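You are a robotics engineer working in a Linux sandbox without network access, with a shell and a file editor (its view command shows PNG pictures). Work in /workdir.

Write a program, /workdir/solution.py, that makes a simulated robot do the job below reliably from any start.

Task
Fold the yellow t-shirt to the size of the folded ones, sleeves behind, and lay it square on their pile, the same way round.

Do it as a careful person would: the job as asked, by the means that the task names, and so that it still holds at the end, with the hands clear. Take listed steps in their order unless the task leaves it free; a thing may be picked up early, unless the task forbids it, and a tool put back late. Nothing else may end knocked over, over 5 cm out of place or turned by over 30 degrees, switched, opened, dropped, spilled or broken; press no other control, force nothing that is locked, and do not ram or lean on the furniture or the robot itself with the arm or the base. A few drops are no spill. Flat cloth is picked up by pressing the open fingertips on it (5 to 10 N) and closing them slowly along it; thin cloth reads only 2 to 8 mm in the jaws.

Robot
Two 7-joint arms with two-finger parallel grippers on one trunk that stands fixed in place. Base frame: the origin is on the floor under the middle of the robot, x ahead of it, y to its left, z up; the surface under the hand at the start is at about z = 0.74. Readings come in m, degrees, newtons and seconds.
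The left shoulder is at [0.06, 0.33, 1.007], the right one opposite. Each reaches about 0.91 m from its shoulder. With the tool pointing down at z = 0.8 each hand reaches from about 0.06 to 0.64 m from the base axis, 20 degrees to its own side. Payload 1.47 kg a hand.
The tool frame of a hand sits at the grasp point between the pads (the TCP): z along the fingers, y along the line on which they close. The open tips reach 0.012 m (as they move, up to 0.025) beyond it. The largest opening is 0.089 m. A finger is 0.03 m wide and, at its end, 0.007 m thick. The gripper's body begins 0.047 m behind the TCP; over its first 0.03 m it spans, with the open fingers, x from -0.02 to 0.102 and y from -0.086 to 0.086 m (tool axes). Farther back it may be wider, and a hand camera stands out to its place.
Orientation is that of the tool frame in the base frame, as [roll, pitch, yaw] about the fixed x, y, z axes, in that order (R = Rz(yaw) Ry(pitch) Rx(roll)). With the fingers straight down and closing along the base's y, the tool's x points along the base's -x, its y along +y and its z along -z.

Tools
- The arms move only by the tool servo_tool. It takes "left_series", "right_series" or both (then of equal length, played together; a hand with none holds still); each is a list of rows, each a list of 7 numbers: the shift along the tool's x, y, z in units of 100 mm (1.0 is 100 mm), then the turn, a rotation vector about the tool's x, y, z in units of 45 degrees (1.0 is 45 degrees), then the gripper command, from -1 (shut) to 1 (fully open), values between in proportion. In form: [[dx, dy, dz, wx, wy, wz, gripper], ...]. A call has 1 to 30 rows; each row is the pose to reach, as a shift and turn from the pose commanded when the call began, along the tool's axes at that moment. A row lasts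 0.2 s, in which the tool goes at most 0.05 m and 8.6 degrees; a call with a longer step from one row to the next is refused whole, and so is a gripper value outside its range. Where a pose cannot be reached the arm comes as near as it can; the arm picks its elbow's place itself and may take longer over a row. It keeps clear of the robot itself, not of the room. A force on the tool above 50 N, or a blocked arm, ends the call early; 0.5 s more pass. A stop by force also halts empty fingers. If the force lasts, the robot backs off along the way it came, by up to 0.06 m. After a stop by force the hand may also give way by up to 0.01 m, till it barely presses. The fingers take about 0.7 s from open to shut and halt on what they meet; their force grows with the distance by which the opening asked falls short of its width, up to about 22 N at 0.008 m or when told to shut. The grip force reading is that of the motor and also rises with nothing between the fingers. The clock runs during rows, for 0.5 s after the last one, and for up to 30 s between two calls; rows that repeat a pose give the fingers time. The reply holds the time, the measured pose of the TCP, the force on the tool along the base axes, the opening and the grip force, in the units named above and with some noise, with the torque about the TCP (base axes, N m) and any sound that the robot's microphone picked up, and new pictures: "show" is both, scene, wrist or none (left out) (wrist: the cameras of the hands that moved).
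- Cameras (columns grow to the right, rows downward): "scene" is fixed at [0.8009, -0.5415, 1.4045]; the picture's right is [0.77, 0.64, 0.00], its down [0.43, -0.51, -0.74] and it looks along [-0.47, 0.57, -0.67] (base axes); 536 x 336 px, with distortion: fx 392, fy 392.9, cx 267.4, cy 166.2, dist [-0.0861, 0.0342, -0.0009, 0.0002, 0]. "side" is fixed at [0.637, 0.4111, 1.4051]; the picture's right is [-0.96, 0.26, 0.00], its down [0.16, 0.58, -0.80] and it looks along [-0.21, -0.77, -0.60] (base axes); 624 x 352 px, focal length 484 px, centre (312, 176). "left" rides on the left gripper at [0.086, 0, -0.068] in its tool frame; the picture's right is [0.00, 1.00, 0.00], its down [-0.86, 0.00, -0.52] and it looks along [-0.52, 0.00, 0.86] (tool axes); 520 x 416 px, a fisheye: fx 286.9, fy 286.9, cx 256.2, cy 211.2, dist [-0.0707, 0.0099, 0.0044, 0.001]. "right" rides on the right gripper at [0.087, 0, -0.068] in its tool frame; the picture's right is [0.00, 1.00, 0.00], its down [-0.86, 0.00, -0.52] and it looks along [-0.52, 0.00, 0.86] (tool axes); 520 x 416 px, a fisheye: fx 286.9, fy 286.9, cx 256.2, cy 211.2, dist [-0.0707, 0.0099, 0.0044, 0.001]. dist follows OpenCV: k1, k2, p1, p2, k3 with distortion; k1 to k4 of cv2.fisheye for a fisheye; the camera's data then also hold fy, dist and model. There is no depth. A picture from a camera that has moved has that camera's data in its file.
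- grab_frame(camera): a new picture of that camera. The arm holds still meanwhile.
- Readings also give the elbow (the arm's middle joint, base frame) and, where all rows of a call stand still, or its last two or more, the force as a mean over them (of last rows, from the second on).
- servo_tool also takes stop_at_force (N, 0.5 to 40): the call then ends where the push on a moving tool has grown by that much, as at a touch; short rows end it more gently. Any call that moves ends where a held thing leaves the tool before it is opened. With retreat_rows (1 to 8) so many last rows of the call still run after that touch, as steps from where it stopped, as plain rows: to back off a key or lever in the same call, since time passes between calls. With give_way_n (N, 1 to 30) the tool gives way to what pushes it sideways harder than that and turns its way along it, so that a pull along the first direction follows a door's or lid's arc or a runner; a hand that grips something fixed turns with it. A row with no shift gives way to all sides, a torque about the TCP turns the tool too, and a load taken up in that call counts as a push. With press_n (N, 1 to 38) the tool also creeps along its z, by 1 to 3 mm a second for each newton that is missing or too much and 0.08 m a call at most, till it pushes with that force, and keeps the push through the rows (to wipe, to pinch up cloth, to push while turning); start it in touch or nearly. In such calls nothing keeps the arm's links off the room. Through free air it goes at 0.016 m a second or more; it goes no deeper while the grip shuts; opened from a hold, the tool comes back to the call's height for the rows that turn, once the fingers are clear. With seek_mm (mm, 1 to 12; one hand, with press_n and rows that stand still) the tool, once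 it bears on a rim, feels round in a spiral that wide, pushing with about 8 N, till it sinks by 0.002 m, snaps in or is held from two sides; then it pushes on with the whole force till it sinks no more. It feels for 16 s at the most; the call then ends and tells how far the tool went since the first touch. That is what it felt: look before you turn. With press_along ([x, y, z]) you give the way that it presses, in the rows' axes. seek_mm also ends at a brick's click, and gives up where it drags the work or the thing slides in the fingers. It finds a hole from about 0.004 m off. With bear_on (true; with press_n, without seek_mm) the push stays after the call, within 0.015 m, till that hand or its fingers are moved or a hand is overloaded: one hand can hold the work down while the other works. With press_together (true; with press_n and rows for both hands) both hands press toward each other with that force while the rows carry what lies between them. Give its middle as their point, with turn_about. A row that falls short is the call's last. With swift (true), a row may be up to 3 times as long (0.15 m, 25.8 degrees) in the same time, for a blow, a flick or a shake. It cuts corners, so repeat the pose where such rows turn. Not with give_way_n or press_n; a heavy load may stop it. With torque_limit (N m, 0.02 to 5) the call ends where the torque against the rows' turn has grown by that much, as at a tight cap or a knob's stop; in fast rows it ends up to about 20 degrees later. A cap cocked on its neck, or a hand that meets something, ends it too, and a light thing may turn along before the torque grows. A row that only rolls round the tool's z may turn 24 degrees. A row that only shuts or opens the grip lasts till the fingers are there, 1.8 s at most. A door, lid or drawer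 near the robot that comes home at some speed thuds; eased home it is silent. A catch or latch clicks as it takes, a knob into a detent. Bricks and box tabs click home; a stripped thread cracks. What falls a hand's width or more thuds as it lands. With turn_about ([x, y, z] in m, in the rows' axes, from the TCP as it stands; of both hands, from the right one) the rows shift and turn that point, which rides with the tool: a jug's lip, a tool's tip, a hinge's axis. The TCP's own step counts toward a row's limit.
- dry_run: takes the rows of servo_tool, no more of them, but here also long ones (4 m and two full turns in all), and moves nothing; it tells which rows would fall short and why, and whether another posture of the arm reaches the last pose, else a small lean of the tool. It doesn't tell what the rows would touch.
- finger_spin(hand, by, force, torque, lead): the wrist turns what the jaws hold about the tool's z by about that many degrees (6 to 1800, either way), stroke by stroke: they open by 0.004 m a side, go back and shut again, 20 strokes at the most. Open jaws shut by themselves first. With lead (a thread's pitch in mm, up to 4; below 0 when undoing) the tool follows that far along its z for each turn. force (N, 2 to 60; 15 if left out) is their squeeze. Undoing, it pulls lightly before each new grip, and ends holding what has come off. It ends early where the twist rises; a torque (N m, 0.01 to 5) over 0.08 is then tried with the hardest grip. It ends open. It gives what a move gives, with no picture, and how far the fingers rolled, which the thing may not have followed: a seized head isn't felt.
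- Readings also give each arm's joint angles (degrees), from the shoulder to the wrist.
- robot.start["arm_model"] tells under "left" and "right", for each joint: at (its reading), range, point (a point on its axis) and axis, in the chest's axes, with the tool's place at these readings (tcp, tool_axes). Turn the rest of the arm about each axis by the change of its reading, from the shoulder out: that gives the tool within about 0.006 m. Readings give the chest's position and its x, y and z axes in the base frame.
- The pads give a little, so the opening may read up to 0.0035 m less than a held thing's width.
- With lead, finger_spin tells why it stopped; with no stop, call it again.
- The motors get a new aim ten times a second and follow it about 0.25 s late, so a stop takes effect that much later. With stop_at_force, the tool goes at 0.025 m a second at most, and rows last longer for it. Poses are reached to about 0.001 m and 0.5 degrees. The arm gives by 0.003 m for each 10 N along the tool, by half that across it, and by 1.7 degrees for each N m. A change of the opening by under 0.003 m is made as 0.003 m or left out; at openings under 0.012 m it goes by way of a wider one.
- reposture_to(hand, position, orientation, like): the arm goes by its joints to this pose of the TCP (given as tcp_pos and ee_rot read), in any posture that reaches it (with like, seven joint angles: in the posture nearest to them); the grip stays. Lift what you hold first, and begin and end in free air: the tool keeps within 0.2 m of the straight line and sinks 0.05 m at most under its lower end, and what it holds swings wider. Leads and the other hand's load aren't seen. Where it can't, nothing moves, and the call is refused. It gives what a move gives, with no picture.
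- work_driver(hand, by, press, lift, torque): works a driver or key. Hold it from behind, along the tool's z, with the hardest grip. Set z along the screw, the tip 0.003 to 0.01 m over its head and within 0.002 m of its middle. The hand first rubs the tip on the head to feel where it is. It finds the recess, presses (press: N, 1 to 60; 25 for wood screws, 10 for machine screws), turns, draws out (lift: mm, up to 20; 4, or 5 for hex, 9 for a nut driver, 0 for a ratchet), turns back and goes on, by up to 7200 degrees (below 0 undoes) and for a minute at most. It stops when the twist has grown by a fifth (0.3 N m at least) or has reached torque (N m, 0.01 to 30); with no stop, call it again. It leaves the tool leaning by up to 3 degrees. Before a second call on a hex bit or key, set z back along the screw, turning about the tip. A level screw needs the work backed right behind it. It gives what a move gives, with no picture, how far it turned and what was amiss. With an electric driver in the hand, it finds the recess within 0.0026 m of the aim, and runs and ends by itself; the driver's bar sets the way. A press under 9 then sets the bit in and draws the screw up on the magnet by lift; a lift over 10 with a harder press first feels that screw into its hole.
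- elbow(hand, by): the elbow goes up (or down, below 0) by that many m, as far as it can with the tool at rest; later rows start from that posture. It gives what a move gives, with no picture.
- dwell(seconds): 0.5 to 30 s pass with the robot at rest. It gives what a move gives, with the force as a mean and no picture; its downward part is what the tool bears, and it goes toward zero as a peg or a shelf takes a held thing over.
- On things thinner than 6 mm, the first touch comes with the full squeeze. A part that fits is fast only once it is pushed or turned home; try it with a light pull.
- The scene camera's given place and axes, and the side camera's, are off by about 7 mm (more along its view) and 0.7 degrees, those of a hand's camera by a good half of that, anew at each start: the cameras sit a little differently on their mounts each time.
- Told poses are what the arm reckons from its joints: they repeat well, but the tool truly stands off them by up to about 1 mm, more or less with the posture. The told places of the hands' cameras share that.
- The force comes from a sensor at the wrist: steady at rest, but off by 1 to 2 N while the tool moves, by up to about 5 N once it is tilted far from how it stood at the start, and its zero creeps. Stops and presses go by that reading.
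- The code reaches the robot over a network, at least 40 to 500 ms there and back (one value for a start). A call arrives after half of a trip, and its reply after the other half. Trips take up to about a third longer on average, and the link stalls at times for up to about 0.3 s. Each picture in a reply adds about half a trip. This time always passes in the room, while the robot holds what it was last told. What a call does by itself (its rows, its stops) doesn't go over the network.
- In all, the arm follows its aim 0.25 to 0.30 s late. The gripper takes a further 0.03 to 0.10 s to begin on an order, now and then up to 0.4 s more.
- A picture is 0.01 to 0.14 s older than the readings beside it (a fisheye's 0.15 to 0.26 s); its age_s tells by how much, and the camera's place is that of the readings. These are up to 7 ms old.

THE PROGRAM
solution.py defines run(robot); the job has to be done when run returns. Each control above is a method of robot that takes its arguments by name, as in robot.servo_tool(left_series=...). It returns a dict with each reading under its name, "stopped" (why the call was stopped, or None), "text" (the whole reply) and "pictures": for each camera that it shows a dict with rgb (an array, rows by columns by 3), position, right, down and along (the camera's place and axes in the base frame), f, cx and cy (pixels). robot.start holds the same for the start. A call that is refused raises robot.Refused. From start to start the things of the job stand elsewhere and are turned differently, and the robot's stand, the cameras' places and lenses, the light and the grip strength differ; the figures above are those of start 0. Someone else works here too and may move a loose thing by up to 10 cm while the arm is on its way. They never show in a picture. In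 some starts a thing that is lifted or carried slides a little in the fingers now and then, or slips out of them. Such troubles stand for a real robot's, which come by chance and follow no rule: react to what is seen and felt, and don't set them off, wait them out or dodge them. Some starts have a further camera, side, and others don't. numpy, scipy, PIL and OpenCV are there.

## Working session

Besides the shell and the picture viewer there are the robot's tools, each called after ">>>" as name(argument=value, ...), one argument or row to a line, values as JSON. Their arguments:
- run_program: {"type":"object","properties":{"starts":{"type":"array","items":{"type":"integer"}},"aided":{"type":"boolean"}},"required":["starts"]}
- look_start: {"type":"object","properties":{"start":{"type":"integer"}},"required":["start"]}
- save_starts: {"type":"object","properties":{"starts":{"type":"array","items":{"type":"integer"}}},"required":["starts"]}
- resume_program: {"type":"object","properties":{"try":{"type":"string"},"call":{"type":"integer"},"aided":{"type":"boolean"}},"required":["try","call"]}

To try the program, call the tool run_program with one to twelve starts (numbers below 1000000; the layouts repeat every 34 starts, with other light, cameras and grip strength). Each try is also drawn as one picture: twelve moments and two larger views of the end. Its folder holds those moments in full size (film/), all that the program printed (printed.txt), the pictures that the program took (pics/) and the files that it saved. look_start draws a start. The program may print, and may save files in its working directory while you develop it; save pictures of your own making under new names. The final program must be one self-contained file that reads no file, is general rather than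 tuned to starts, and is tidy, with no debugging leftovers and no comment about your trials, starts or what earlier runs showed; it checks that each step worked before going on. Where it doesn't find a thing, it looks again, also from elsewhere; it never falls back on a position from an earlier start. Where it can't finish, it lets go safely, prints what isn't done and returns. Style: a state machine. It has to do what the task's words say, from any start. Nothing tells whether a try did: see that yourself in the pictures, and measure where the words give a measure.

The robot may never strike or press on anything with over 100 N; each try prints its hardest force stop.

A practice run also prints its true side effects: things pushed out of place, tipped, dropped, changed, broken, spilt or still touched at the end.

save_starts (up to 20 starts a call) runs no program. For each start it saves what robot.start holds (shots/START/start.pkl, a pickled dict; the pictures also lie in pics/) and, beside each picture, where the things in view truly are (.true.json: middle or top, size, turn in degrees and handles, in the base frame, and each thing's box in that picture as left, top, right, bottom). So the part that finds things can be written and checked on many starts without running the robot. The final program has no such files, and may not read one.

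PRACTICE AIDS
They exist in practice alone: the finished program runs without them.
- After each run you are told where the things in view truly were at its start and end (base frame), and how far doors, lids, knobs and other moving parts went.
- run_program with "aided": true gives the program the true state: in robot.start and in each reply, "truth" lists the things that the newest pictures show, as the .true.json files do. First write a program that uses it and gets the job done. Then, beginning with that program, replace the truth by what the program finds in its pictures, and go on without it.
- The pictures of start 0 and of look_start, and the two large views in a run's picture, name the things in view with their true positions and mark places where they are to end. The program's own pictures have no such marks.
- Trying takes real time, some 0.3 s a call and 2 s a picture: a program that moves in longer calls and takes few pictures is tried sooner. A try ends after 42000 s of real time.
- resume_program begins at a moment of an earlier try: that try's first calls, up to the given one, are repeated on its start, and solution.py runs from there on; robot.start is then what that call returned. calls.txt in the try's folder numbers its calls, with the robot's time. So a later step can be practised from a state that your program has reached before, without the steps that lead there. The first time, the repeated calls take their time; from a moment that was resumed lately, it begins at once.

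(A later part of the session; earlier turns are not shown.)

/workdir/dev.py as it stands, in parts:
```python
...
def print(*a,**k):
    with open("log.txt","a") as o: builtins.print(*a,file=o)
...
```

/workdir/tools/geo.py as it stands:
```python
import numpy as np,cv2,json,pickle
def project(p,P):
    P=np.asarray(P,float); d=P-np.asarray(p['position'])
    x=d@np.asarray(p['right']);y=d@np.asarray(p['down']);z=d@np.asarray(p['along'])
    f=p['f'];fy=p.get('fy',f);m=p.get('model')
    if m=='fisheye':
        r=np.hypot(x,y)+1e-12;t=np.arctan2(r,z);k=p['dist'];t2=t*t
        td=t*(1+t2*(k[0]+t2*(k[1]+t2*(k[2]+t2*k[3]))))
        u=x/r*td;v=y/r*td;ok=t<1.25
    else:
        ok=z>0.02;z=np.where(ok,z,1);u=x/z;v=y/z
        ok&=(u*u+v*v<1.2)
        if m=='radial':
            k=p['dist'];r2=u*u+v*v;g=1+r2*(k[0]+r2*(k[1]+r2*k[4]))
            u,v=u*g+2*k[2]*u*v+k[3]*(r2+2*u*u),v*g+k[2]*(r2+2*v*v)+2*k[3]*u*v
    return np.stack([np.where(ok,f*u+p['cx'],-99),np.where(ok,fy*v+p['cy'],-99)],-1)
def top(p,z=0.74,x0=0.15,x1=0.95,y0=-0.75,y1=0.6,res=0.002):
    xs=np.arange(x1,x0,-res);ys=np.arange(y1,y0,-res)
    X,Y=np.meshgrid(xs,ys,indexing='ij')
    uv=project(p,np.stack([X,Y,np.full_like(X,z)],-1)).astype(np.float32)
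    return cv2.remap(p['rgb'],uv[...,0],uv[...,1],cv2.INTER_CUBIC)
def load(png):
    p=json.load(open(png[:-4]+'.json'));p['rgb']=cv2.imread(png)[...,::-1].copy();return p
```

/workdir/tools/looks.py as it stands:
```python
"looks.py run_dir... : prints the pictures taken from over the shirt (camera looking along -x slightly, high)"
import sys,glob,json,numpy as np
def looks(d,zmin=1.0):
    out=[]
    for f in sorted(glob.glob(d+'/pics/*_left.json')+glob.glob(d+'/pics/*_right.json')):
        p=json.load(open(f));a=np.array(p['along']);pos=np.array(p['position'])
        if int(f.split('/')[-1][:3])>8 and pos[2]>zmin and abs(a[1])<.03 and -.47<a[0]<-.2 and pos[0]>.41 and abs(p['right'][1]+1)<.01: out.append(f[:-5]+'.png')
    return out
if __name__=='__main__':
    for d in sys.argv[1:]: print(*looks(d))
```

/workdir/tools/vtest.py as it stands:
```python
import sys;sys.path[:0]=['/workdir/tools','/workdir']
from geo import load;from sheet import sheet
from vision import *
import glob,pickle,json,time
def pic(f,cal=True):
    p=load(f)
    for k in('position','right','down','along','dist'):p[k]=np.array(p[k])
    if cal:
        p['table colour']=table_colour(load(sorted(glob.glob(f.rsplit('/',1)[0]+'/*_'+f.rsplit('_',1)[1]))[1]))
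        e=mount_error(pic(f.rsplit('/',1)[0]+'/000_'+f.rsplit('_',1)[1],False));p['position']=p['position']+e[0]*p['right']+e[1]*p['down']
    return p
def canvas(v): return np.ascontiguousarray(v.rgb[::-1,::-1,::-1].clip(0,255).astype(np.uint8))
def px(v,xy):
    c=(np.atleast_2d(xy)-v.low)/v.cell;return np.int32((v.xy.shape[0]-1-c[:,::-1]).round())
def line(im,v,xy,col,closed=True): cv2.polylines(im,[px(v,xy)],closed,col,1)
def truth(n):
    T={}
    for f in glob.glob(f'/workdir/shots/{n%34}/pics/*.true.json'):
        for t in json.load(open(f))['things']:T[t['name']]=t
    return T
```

```bash
cd /workdir && sed -n 262,302p job.py; cat tools/seq.py tools/zoom.py tools/crop.py tools/collect.py tools/hemtest.py; bash tools/brief.sh 010
```

```text
        return self.place_for(SHIRT, range(165, 200, 5), max(self.table.edge + 0.02, 0.28),
                              lambda frame: abs(frame.place([0.15, 0])[1]) + 0.005 * abs(frame.angle - 180))

    def pinches(self, hand, grips, splay=(0.0, 0.0)):
        """The ways for that hand to take one of these grips, each with its drawback; things close by count as one."""
        found = []
        for grip in grips:
            for drawback, pose in grip.poses(hand, splay):
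                room = self.table.room((pose.p + HAND_OUTLINE @ pose.R.T)[:, :2])
                found.append((drawback + 4000 * max(0.0, 0.04 - room), grip, pose))
        return sorted(found, key=lambda way: way[0])

    def pairs(self, grips, splay=0.0):
        """The ways for both hands to take their grips together, each with its drawback; the wrists lean apart by `splay`."""
        line = unit(grips["left"][0].spot - grips["right"][0].spot)
        for pair in itertools.product(*(self.pinches(h, grips[h], -SIDE[h] * splay * line) for h in HANDS)):
            cameras_between = sum(SIDE[h] * direction(pose.yaw) @ line > 0.5 for h, (_, _, pose) in zip(HANDS, pair))
            yield sum(way[0] for way in pair) + 40 * cameras_between ** 2, {h: way[1:] for h, way in zip(HANDS, pair)}

    # -- moving the cloth

    def hang_and_lay(self, grips, across, place_for, travels):
        """Takes the shirt up with both hands, draws it taut and lays it down so that it trails along `u` from the origin of the frame
        that `place_for` gives for its width. `across` gives for each hand the way towards the other one in the cloth."""
        hands = self.hands
        gap = max(0.2, np.linalg.norm(grips["left"][0].spot - grips["right"][0].spot) - 0.02)
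        wide = max(gap + 0.04, 0.3)
        place = place_for(wide)
        line = place.v if place.u[0] > -0.8 else -place.v

        def hold(yaws, u, height, gap):
            return {h: reaching(h, at(place.place([u, 0]) + SIDE[h] * line * gap / 2, TABLE + height), yaws[h]) for h in HANDS}

        def laying(yaws, travel, gap):
            return [hold(yaws, u, height, gap) for u, height in
                    ((travel, HANG), (0.8 * travel, 0.8 * travel + 0.008), (0.4 * travel, 0.4 * travel + 0.01), (0.015, 0.025), (0.0, 0.012))]

        options = []
        for drawback, pinches in self.pairs(grips):
            yaws = {h: pose.yaw + wrap(heading(-SIDE[h] * line) - heading(across[h])) for h, (_, pose) in pinches.items()}
            drawback += sum(twist(h, place.origin + SIDE[h] * line * 0.15, yaws[h]) for h in HANDS)
"seq.py out cols half res RUN start[:from:to] ... : the overhead looks that found the shirt, in order"
import sys;sys.path[:0]=['/workdir/tools']
from vtest import *
from geo import top
from looks import looks
out,cols,half,res,run=sys.argv[1],int(sys.argv[2]),float(sys.argv[3]),float(sys.argv[4]),sys.argv[5];ims=[];lab=[]
for a in sys.argv[6:]:
    n,*rg=a.split(':');rg=[int(x) if x else None for x in rg] or [None,None]
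    found=[]
    for x in looks(f'/workdir/runs/{run}_start{n}'):
        p=pic(x);c=View(p,.744,p['position'][:2]-[.03,0]).shirt()
        if not c or c.cut_off or np.linalg.norm(c.centre-p['position'][:2])>.2: continue
        if found and abs(found[-1][2].area-c.area)<.0012 and np.linalg.norm(found[-1][2].centre-c.centre)<.004: continue
        found.append((x,p,c))
    for x,p,c in found[rg[0]:rg[1]]:
        m=(c.cells.min(0)+c.cells.max(0))/2
        im=top(p,.744,m[0]-half,m[0]+half,m[1]-half,m[1]+half,res)[...,::-1]
        ims.append(np.uint8(np.clip(im*(175/np.median(c.view.read(c.view.rgb[...,0],c.cells))),0,255)));lab.append(f'{n}/{x.split("/")[-1][:5]} {m[0]:.2f},{m[1]:.2f}')
sheet(ims,cols,out,1.0,lab)
"zoom.py out cols half res z RUN.START/pic ... : rectified views centred on the yellow shirt"
import sys;sys.path[:0]=['/workdir/tools']
from vtest import *
from geo import top
out,cols,half,res,z=sys.argv[1],int(sys.argv[2]),*map(float,sys.argv[3:6]);ims=[];lab=[]
for a in sys.argv[6:]:
    r,k=a.split('/');f=sorted(glob.glob(f'/workdir/runs/{r.replace(".","_start")}/pics/{k}*.png'))
    f=[x for x in f if 'left' in x or 'right' in x]
    best=None
    for x in f:
        p=pic(x);c=View(p,z,p['position'][:2]).shirt()
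        if c and (best is None or np.linalg.norm(c.centre-p['position'][:2])<best[0]): best=(np.linalg.norm(c.centre-p['position'][:2]),p,c)
    _,p,c=best;m=(c.cells.min(0)+c.cells.max(0))/2
    im=top(p,z,m[0]-half,m[0]+half,m[1]-half,m[1]+half,res)[...,::-1]
    ims.append(np.uint8(np.clip(im*(175/np.median(View(p,z,m).read(View(p,z,m).rgb[...,0],c.cells))),0,255)));lab.append(a)
sheet(ims,cols,out,1.0,lab)
"crop.py out cols size zoom files... : crops round the yellow in fixed-camera pictures"
import sys;sys.path[:0]=['/workdir/tools']
import cv2,numpy as np
from sheet import sheet
out,cols,size,zoom=sys.argv[1],int(sys.argv[2]),int(sys.argv[3]),float(sys.argv[4]);ims=[];lab=[]
for f in sys.argv[5:]:
    im=cv2.imread(f);b,g,r=np.moveaxis(cv2.GaussianBlur(im,(0,0),1.5).astype(float)+3,2,0)
    m=((b/g<.45)&(r/g<1.7)&(r>g)&(g>25)).astype(np.uint8);n,l,s,c=cv2.connectedComponentsWithStats(m)
    c=c[1+np.argmax(s[1:,4])] if n>1 else np.array(im.shape[1::-1])/2
    x=int(np.clip(c[0]-size/2,0,im.shape[1]-size));y=int(np.clip(c[1]-size/2,0,im.shape[0]-size))
    im=im[y:y+size,x:x+size];ims.append(np.uint8(255*np.clip(im/np.percentile(im,97),0,1)**.8));lab.append(f.split('runs/')[-1].replace('_start','.').replace('/pics','')[:-4])
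sheet(ims,cols,out,zoom,lab)
"collects the distinct overhead looks of runs, with the truth, into v/looks.pkl"
import sys,os,re;sys.path[:0]=['/workdir/tools']
from vtest import *
from looks import looks
F='/workdir/v/looks.pkl';L=pickle.load(open(F,'rb')) if os.path.exists(F) else {}
for run in sys.argv[1:]:
  for d in sorted(glob.glob(f'/workdir/runs/{run}_start*')):
    last=None;T={}
    if os.path.exists(d+'/truth.jsonl'): T={t['call']:t for t in map(json.loads,open(d+'/truth.jsonl'))}
    tcp=[(int(re.match(r'#(\d+)',l)[1]),np.array(eval(m))) for l in open(d+'/log.txt') if l[0]=='#' for m in re.findall(r' [lr](\([^)]*\)) w',l)]
    call=0
    for x in looks(d):
        p=pic(x);c=View(p,.744,p['position'][:2]-[.03,0]).shirt();q=pic(x,False)
        sn,cs=np.sin(np.radians(31.2)),np.cos(np.radians(31.2))
        X=-cs*q['down']-sn*q['along'];Z=-sn*q['down']+cs*q['along'];t=q['position']-.086*X+.068*Z
        hit=[n for n,v in tcp if np.linalg.norm(v-t)<.004 and n>call and n in T]
        if hit: call=hit[0]
        if not c or c.cut_off or np.linalg.norm(c.centre-p['position'][:2])>.2: continue
        if last and abs(last.area-c.area)<.0012 and np.linalg.norm(last.centre-c.centre)<.004: continue
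        last=c;L[f"{run}.{d.split('start')[-1]}/{x.split('/')[-1][:3]}"]=(p,c.centre,c.area,T[call] if hit else None)
pickle.dump(L,open(F,'wb'));print(len(L),sum(v[3] is not None for v in L.values()))
import sys;sys.path[:0]=['/workdir/tools']
from vtest import *
import re
L=pickle.load(open('/workdir/v/looks.pkl','rb'));ims=[];lab=[]
for k,(p,c,a,t) in L.items():
    if not re.match(sys.argv[2],k) or not float(sys.argv[3])<a<float(sys.argv[4]): continue
    cloth=View(p,.744,c,.3).shirt();v=cloth.view;im=canvas(v);st=stitching(cloth);hem,w=find_hem(cloth)
    for q,s in zip(px(v,cloth.outline),st):
        if s>2: cv2.circle(im,tuple(map(int,q)),1,(255,0,0) if s>3.4 else (255,255,0),-1)
    if hem: cv2.polylines(im,[px(v,hem.place([[-.015,-w/2],[-.015,w/2]]))],False,(0,0,255),2)
    near=cloth.outline[cloth.outline[:,0]<cloth.outline[:,0].min()+.05];held=[near[near[:,1].argmax()],near[near[:,1].argmin()]]
    for q in (hem and find_sleeves(cloth,hem,held)) or []: cv2.circle(im,tuple(map(int,px(v,q[0])[0])),6,(255,0,255),2)
    if t:
        for q in px(v,np.array(t['own_corners'])[2:,:2]): cv2.drawMarker(im,tuple(map(int,q)),(255,255,255),0,7,1)
    ims.append(im[20:-20,20:-20].copy());lab.append(f'{k} {w:.3f}')
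print(len(ims));sheet(ims[int(sys.argv[5]):int(sys.argv[5])+35],7,sys.argv[1],.85,lab[int(sys.argv[5]):])
== 010_start0 None
A .3 [.701 -.112] -164 False a .0344|taut .274|A .65 [.699 -.127] 160 True a .0967|taut .472|A .39 [.569 .084] -105 False a .0846|taut .471|A .37 [.484 -.351] 101 False a .061|taut .497|A .28 [.576 -.287] 118 False a .0488|taut .465|A .43 [.483 -.005] -138 False a .0428|taut .426|A .41 [.526 -.291] 128 False a .0536|taut .304|A .83 [.787 -.058] -167 True a .129|taut .303|A .45 [.391 -.096] -8 False a .0884|TIME UP|
== 010_start1 None
A .31 [.547 -.149] -171 False a .0346|taut .267|A .54 [.252 -.057] -4 True a .0862|taut .256|A .44 [.402 -.322] 76 False a .0857|taut .5|A .55 [.434 -.035] -107 False a .1023|taut .474|A .71 [.421 -.348] 91 False a .1044|taut .321|A .92 [.716 -.145] -180 True a .1398|taut .321|A .56 [.463 -.329] 85 False a .1089|taut .318|A .97 [.719 -.132] -180 False a .1444|strip [-.006 -.211] [.435 .241]|strip [-.011 -.107] [.434 .241]|strip [-.011 -.108] [.434 .15]|strip [-.012 -.108] [.436 .09]|TIME UP|
== 010_start14 None
A .3 [.538 .027] -177 False a .0351|taut .291|A .67 [.615 -.033] 163 True a .1095|taut .32|A .55 [.465 .161] -85 False a .1111|taut .32|A .86 [.713 -.06] 180 False a .1379|strip [-.005 -.198] [.444 .198]|strip [-.013 -.108] [.442 .198]|strip [-.014 -.106] [.44 .146]|strip [-.011 -.105] [.443 .102]|packet [.226 .216] [.208 -.106] [.434 .11]|result [-.027 -.031] [.008 .007] (4.1, ([.26, .22]))|
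== 010_start17 None
A .3 [.548 .141] -168 False a .034|taut .281|A .33 [.199 .019] 2 True a .0869|taut .284|A .45 [.452 -.172] 80 False a .097|TROUBLE lay_by_hem: the shirt slipped from the fingers|A .38 [.564 .143] -100 True a .0543|taut .327|A .65 [.473 .185] -84 True a .112|taut .318|A .92 [.722 .01] -180 True a .1368|taut .317|A .6 [.464 .239] -82 False a .1128|taut .313|A .95 [.722 .006] 182 False a .1354|strip [-.005 -.207] [.433 .191]|strip [-.02 -.122] [.432 .199]|strip [-.016 -.107] [.433 .2]|strip [-.017 -.109] [.434 .162]|strip [-.016 -.107] [.433 .109]|packet [.226 .218] [.204 -.107] [.43 .111]|result [.004 -.021] [.021 .021] (2.7, ([.238, .225]))|
== 010_start18 None
A .3 [.581 .162] -154 False a .0344|taut .266|A .37 [.149 .028] -9 True a .0835|taut .273|A .51 [.487 .228] -85 False a .1024|taut .344|A .91 [.717 .03] -175 False a .1423|strip [-.003 -.205] [.435 .242]|strip [.001 -.151] [.436 .241]|strip [-.01 -.099] [.435 .243]|strip [-.007 -.099] [.435 .102]|packet [.218 .207] [.212 -.095] [.43 .111]|result [-.003 -.014] [.012 .007] (-1.2, ([.237, .204]))|
== 010_start23 None
A .3 [.581 .053] -181 False a .0337|taut .269|A .47 [.234 -.002] -1 True a .081|taut .461|A .68 [.433 -.246] 120 True a .0923|taut .31|A .67 [.473 .122] -83 False a .1095|taut .316|A .9 [.725 -.05] -178 False a .1379|strip [-.007 -.19] [.441 .2]|strip [-.001 -.145] [.44 .2]|strip [-.005 -.085] [.44 .2]|strip [-.005 -.087] [.44 .146]|strip [-.006 -.087] [.44 .095]|packet [.216 .182] [.223 -.086] [.439 .096]|result [.003 .003] [.007 .012] (4.8, ([.233, .193]))|
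== 010_start26 None
A .31 [.738 -.191] -170 False a .0359|taut .274|A .41 [.274 -.124] -8 True a .0856|taut .491|A .51 [.509 -.42] 121 True a .0844|TROUBLE lay_by_hem: the arms cannot take the shirt up by these corners|A .51 [.51 -.421] 121 True a .0853|TROUBLE lay_by_hem: the arms cannot take the shirt up by these corners|A .51 [.509 -.421] 121 True a .0851|TROUBLE lay_by_hem: the arms cannot take the shirt up by these corners|A .51 [.509 -.421] 121 True a .0851|TROUBLE lay_by_hem: the arms cannot take the shirt up by these corners|A .51 [.509 -.421] 121 True a .0851|TROUBLE lay_by_hem: the arms cannot take the shirt up by these corners|A .51 [.509 -.421] 121 True a .0851|TROUBLE lay_by_hem: the arms cannot take the shirt up by these corners|A .51 [.509 -.421] 121 True a .0852|TROUBLE lay_by_hem: the arms cannot take the shirt up by these corners|A .51 [.51 -.421] 121 True a .0852|TROUBLE lay_by_hem: the arms cannot take the shirt up by these corners|A .51 [.509 -.421] 121 True a .0852|The shirt is not folded on the pile: the step lay_by_hem did not work.|
== 010_start27 None
A .3 [.698 -.108] -186 False a .033|taut .258|A .34 [.336 -.138] -3 True a .0802|taut .456|A .57 [.525 -.397] 119 True a .0765|TROUBLE lay_by_hem: the arms cannot take the shirt up by these corners|A .58 [.527 -.398] 119 True a .077|TROUBLE lay_by_hem: the arms cannot take the shirt up by these corners|A .57 [.527 -.398] 119 True a .077|TROUBLE lay_by_hem: the arms cannot take the shirt up by these corners|A .58 [.525 -.399] 118 True a .077|TROUBLE lay_by_hem: the arms cannot take the shirt up by these corners|A .58 [.527 -.398] 119 True a .077|TROUBLE lay_by_hem: the arms cannot take the shirt up by these corners|A .58 [.526 -.398] 119 True a .077|TROUBLE lay_by_hem: the arms cannot take the shirt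 up by these corners|A .57 [.526 -.398] 119 True a .077|TROUBLE lay_by_hem: the arms cannot take the shirt up by these corners|A .57 [.526 -.398] 119 True a .0768|TROUBLE lay_by_hem: the arms cannot take the shirt up by these corners|A .58 [.526 -.398] 119 True a .077|The shirt is not folded on the pile: the step lay_by_hem did not work.|
== 010_start30 None
A .31 [.732 -.244] -172 False a .0351|taut .287|A .67 [.666 -.272] 164 True a .1021|taut .295|A .36 [.418 -.211] -7 False a .0641|taut .307|A .76 [.73 -.171] -162 False a .1255|taut .316|A .89 [.725 -.18] -164 False a .1303|strip [-.008 -.21] [.424 .225]|strip [-.006 -.157] [.425 .225]|strip [-.006 -.101] [.426 .226]|strip [-.012 -.102] [.423 .107]|packet [.222 .209] [.215 -.105] [.437 .105]|result [.004 -.021] [-.001 .029] (1.2, ([.216, .233]))|
== 010_start32 None
A .3 [.694 .194] -183 False a .0343|taut .271|A .65 [.61 -.057] 159 True a .1006|taut .309|A .7 [.491 .066] -90 False a .118|taut .318|A .97 [.728 .051] -180 False a .142|strip [-.008 -.214] [.439 .206]|strip [-.014 -.096] [.44 .205]|strip [-.014 -.094] [.439 .148]|strip [-.014 -.096] [.439 .091]|packet [.222 .187] [.219 -.093] [.441 .094]|result [-.042 -.007] [-.086 .001] (146.4, ([.207, .203]))|
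== 010_start33 None
A .3 [.637 .115] 171 False a .0343|taut .273|A .49 [.28 .014] 0 True a .0922|taut .289|A .46 [.482 -.327] 81 False a .1056|taut .295|A .81 [.783 -.] 181 False a .1291|strip [-.001 -.209] [.442 .189]|strip [.002 -.162] [.439 .199]|strip [-.003 -.115] [.438 .191]|TROUBLE fold_side: a hand did not arrive|strip [.05 -.205] [.367 .135]|A .52 [.606 -.099] 111 False a .0725|taut .378|A .85 [.681 .037] -182 False a .1163|strip [-. -.155] [.37 .241]|strip [.002 -.146] [.37 .242]|TROUBLE fold_side: a hand did not arrive|strip [.05 -.272] [.375 .162]|A .64 [.572 .181] -153 False a .0843|taut .314|A .95 [.784 .002] -179 False a .1373|strip [-.003 -.206] [.433 .192]|strip [-.011 -.111] [.435 .202]|TIME UP|
== 010_start6 None
A .3 [.697 .] -179 False a .0349|taut .274|A .64 [.712 -.039] 162 True a .0975|taut .306|A .61 [.721 -.137] -180 False a .0986|taut .314|A .99 [.789 -.014] -176 False a .141|strip [-.005 -.21] [.441 .2]|strip [-.014 -.099] [.433 .201]|strip [-.012 -.099] [.436 .141]|strip [-.012 -.1] [.434 .103]|packet [.233 .223] [.204 -.105] [.431 .118]|A .41 [.472 -.145] 82 False a .0444|taut .257|A .43 [.314 .032] -4 False a .0307|taut .196|A .47 [.464 .114] -90 True a .044|taut .347|TIME UP|
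```

```bash
cd /workdir && python3 tools/seq.py v/seq1.png 8 0.29 0.0028 010 18 23 32 6::8 && python3 -c "
import cv2;print(cv2.imread('/workdir/v/seq1.png').shape)"
```

```text
(1040, 1664, 3)
```

View /workdir/v/seq1.png

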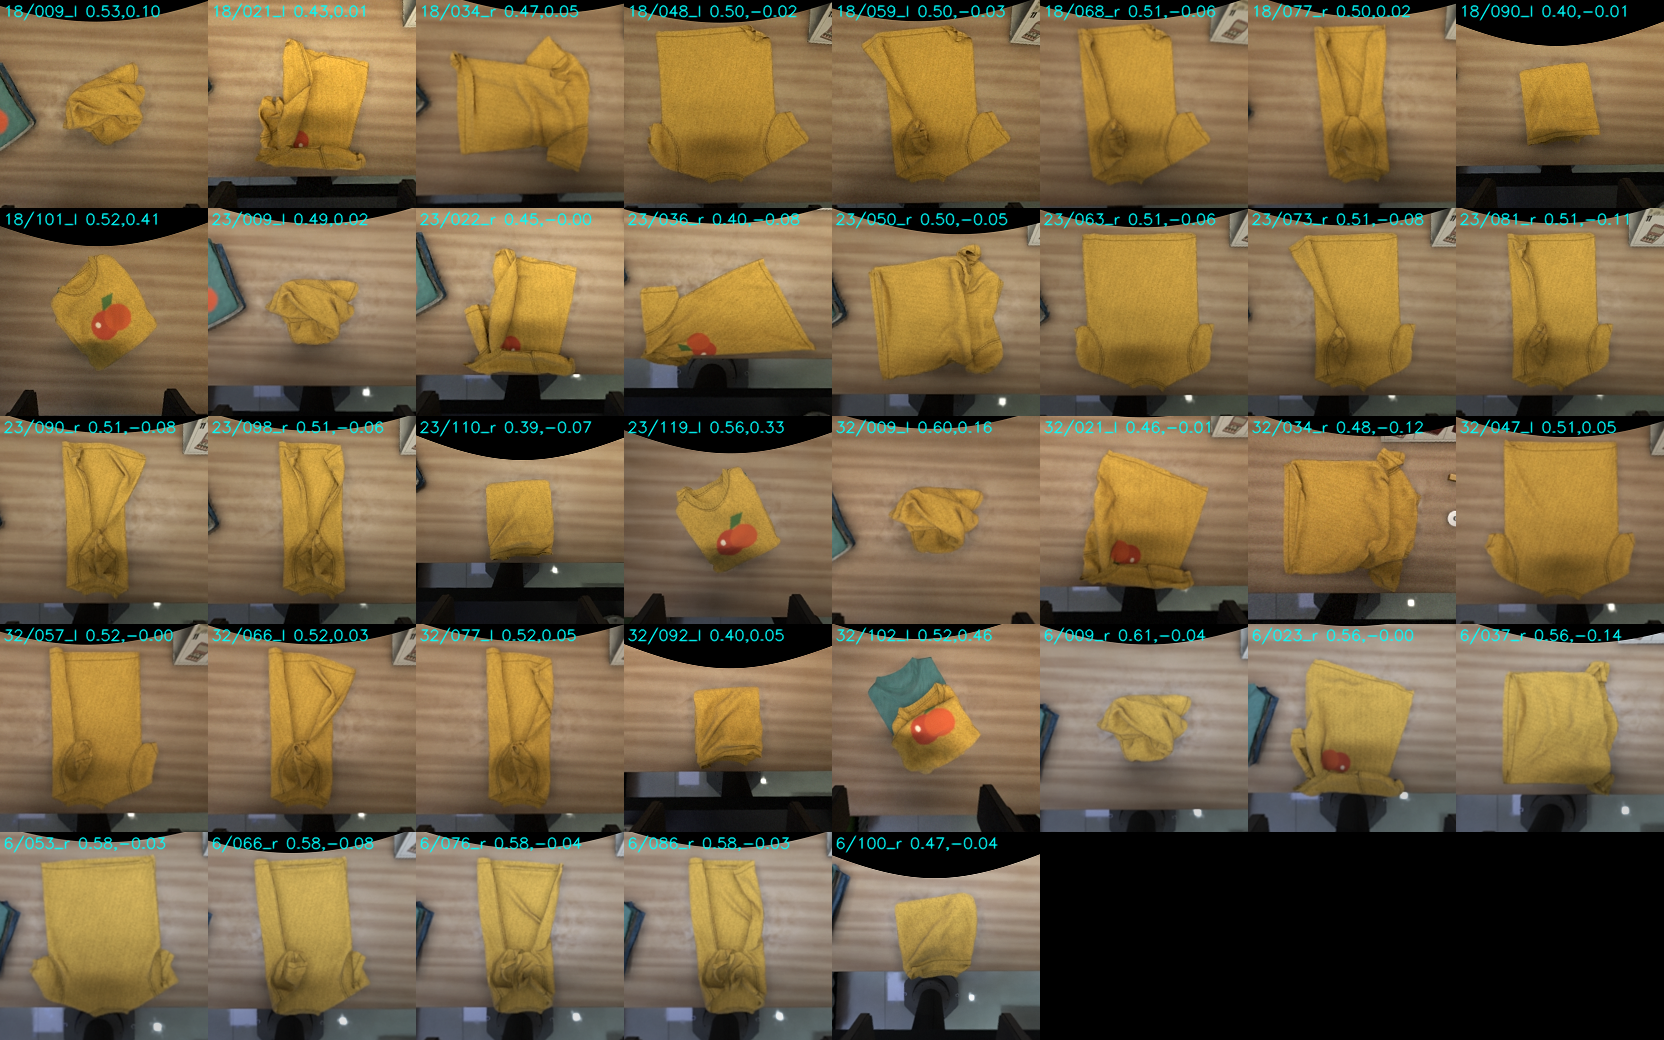

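```bash
cd /workdir && python3 - <<'E'
import json
T=json.load(open('shots/18/pics/000_scene.true.json'))
for t in T['things']:
    if 'shirt' in t['name']: print(t)
import glob
for n in (18,23,14,32):
    L=[json.loads(l) for l in open(f'runs/010_start{n}/truth.jsonl')]
    print(n,L[-1])
E
cat tools/dryall.py; ls runs/010_start18; tail -n 22 runs/010_start32/log.txt | cut -c1-260
```

```text
{'name': 'yellow t-shirt', 'centre': [0.526, 0.084, 0.766], 'corners': [[0.537, 0.198, 0.748], [0.41, 0.096, 0.745], [0.481, -0.006, 0.771], [0.642, 0.014, 0.747]], 'top_z': 0.813, 'own_corners': [[0.545, 0.081, 0.741], [0.5, 0.13, 0.741], [0.471, 0.161, 0.745], [0.606, 0.025, 0.741]], 'lies_open': 0.24, 'neck': [0.503, 0.196, 0.741], 'box': [220, 232, 348, 342]}
{'name': 'folded teal t-shirt', 'centre': [0.517, 0.413, 0.792], 'size': [0.189, 0.229, 0.021], 'yaw': -56.0, 'tilt': 0, 'foot_top_z': [0.782, 0.802], 'box': [394, 215, 545, 341]}
{'name': 'folded cream t-shirt', 'centre': [0.515, 0.408, 0.771], 'size': [0.189, 0.229, 0.021], 'yaw': -55.0, 'tilt': 0, 'foot_top_z': [0.758, 0.783], 'box': [389, 219, 460, 341]}
{'name': 'folded blue t-shirt', 'centre': [0.524, 0.407, 0.75], 'size': [0.189, 0.229, 0.021], 'yaw': -58.0, 'tilt': 0, 'foot_top_z': [0.738, 0.762], 'box': [387, 262, 530, 341]}
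18 {'call': 78, 'clock': 201.4, 'cams': ['scene', 'left'], 'name': 'yellow t-shirt', 'centre': [0.508, 0.403, 0.818], 'corners': [[0.541, 0.532, 0.803], [0.387, 0.426, 0.827], [0.487, 0.286, 0.822], [0.655, 0.399, 0.803]], 'top_z': 0.839, 'own_corners': [[0.518, 0.504, 0.804], [0.589, 0.383, 0.804], [0.509, 0.447, 0.812], [0.512, 0.419, 0.815]], 'lies_open': 0.28, 'neck': [0.608, 0.471, 0.804]}
23 {'call': 96, 'clock': 214.3, 'cams': ['scene', 'left'], 'name': 'yellow t-shirt', 'centre': [0.548, 0.324, 0.817], 'corners': [[0.617, 0.451, 0.805], [0.433, 0.357, 0.813], [0.507, 0.206, 0.819], [0.675, 0.301, 0.821]], 'top_z': 0.843, 'own_corners': [[0.633, 0.433, 0.807], [0.656, 0.314, 0.808], [0.59, 0.291, 0.827], [0.543, 0.366, 0.811]], 'lies_open': 0.26, 'neck': [0.639, 0.374, 0.808]}
14 {'call': 81, 'clock': 212.2, 'cams': ['scene', 'left'], 'name': 'yellow t-shirt', 'centre': [0.379, 0.319, 0.82], 'corners': [[0.309, 0.425, 0.82], [0.281, 0.229, 0.81], [0.476, 0.21, 0.809], [0.501, 0.388, 0.814]], 'top_z': 0.847, 'own_corners': [[0.443, 0.378, 0.815], [0.409, 0.251, 0.804], [0.398, 0.281, 0.809], [0.422, 0.367, 0.815]], 'lies_open': 0.31, 'neck': [0.518, 0.295, 0.804]}
32 {'call': 83, 'clock': 184.4, 'cams': ['scene', 'left'], 'name': 'yellow t-shirt', 'centre': [0.52, 0.467, 0.826], 'corners': [[0.54, 0.565, 0.809], [0.435, 0.512, 0.803], [0.521, 0.375, 0.802], [0.632, 0.43, 0.805]], 'top_z': 0.866, 'own_corners': [[0.527, 0.555, 0.804], [0.559, 0.412, 0.806], [0.532, 0.428, 0.816], [0.532, 0.499, 0.833]], 'lies_open': 0.18, 'neck': [0.599, 0.5, 0.804]}
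import sys,os,importlib,traceback;sys.path[:0]=['/workdir','/workdir/tools']
import core,dev,mock
def run(robot):
    k=dev.start_number();A=core.Arms(robot)
    for h in core.HANDS: A.reposture(h,core.parked(h))
    for n in range(k,34,12):
        os.environ['MOCK_START']=str(n);dev.print('=== start',n);sys.modules.pop('job',None)
        import job
        m=mock.Mock(n);m.real=A;dev.drive(job.run,m,20);dev.print('END',m.stage)
calls.txt
film
film.png
log.txt
pics
printed.txt
solution.py
truth.jsonl
STATE carry
#68 [144.4|3118] l(0.518,0.597,1.136) w88.5 F(0.4,0.2,0.3) j(74,-83,-10) r(0.269,-0.501,1.129) w88.9 F(0.4,-0.2,0.2) j(110,-162,-16)
#69 [147.6|3126] l(0.270,0.500,1.129) w88.5 F(0.0,0.0,0.1) j(-38,-1,0) r(0.269,-0.501,1.129) w88.9 F(0.2,-0.1,0.0) j(110,-162,-16)
#70 [152.3|3138] l(0.270,0.500,1.129) w88.5 F(0.3,0.3,0.0) j(-38,-1,0) r(0.270,-0.500,1.130) w88.9 F(0.6,0.3,0.3) j(-38,-1,1)
#71 [154.1|3144] l(0.517,0.419,1.135) w88.5 F(0.3,0.2,0.2) j(-22,9,-14)
pile [0.586  0.5095] 29.0 [0.218  0.1833] 0.7963
#72 [156.8|3152] l(0.344,0.050,1.024) w88.5 F(0.4,0.1,-0.1) j(-8,46,28)
#73 [158.6|3157] l(0.270,0.500,1.131) w88.5 F(0.1,0.2,0.0) j(-38,-1,1) r(0.270,-0.500,1.130) w88.9 F(0.3,-0.2,0.0) j(-38,-1,1)
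packet [0.222 0.187] [ 0.219 -0.093] [0.441 0.094]
carry -0.051 0.12 25 [31. 62.] [28. 38.]
pinch {'left': ([0.471, 0.122], -180, 270, 10, 6), 'right': ([0.48, -0.012], -180, -270, 10, 6)}
#75 [161.8|3167] l(0.497,0.126,0.867) w48.3 F(-0.2,-0.2,0.0) j(-27,50,113) r(0.505,-0.015,0.868) w47.9 F(0.1,-0.3,0.0) j(-14,52,132)
#76 [163.3|3197] l(0.497,0.125,0.768) w48.6 F(0.1,-0.4,2.7) j(-18,40,118) r(0.507,-0.016,0.770) w48.3 F(0.1,-0.6,3.6) j(-8,44,135)
#77 [165.4|3304] l(0.478,0.125,0.771) w6.5 F(2.4,0.2,8.7) j(-21,43,119) r(0.487,-0.015,0.773) w7.6 F(3.2,0.5,9.2) j(-10,45,136)
#78 [170.9|3518] l(0.366,0.469,1.043) w6.1 F(0.4,-0.7,0.0) j(-45,11,77) r(0.432,0.337,1.047) w6.8 F(0.4,0.0,-0.3) j(38,49,136)
#79 [173.3|3632] l(0.470,0.525,0.841) w6.1 F(3.7,0.9,7.1) j(-38,17,39) r(0.533,0.395,0.840) w6.5 F(2.8,1.1,5.7) j(45,28,149)
#80 [175.0|3710] l(0.426,0.502,0.945) w39.9 F(0.7,0.4,0.2) j(-49,22,59) r(0.492,0.372,0.947) w39.5 F(0.7,-1.0,-0.6) j(41,28,155)
STATE check
#81 [179.2|3746] l(0.517,0.509,1.057) w88.9 F(0.7,0.1,-0.1) j(-38,13,-27) r(0.272,-0.502,1.125) w88.9 F(0.7,-0.2,0.1) j(-115,146,65)
#82 [183.2|3755] l(0.516,0.509,1.057) w88.9 F(0.5,0.1,0.1) j(-38,13,-27) r(0.271,-0.500,1.130) w88.9 F(0.8,-0.2,0.3) j(-38,-1,0)
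result [-0.042 -0.007] [-0.086  0.001] (146.4, array([0.207, 0.203]))
#83 [184.4|3760] l(0.270,0.500,1.129) w88.9 F(0.3,0.2,-0.5) j(-50,6,-6)
```

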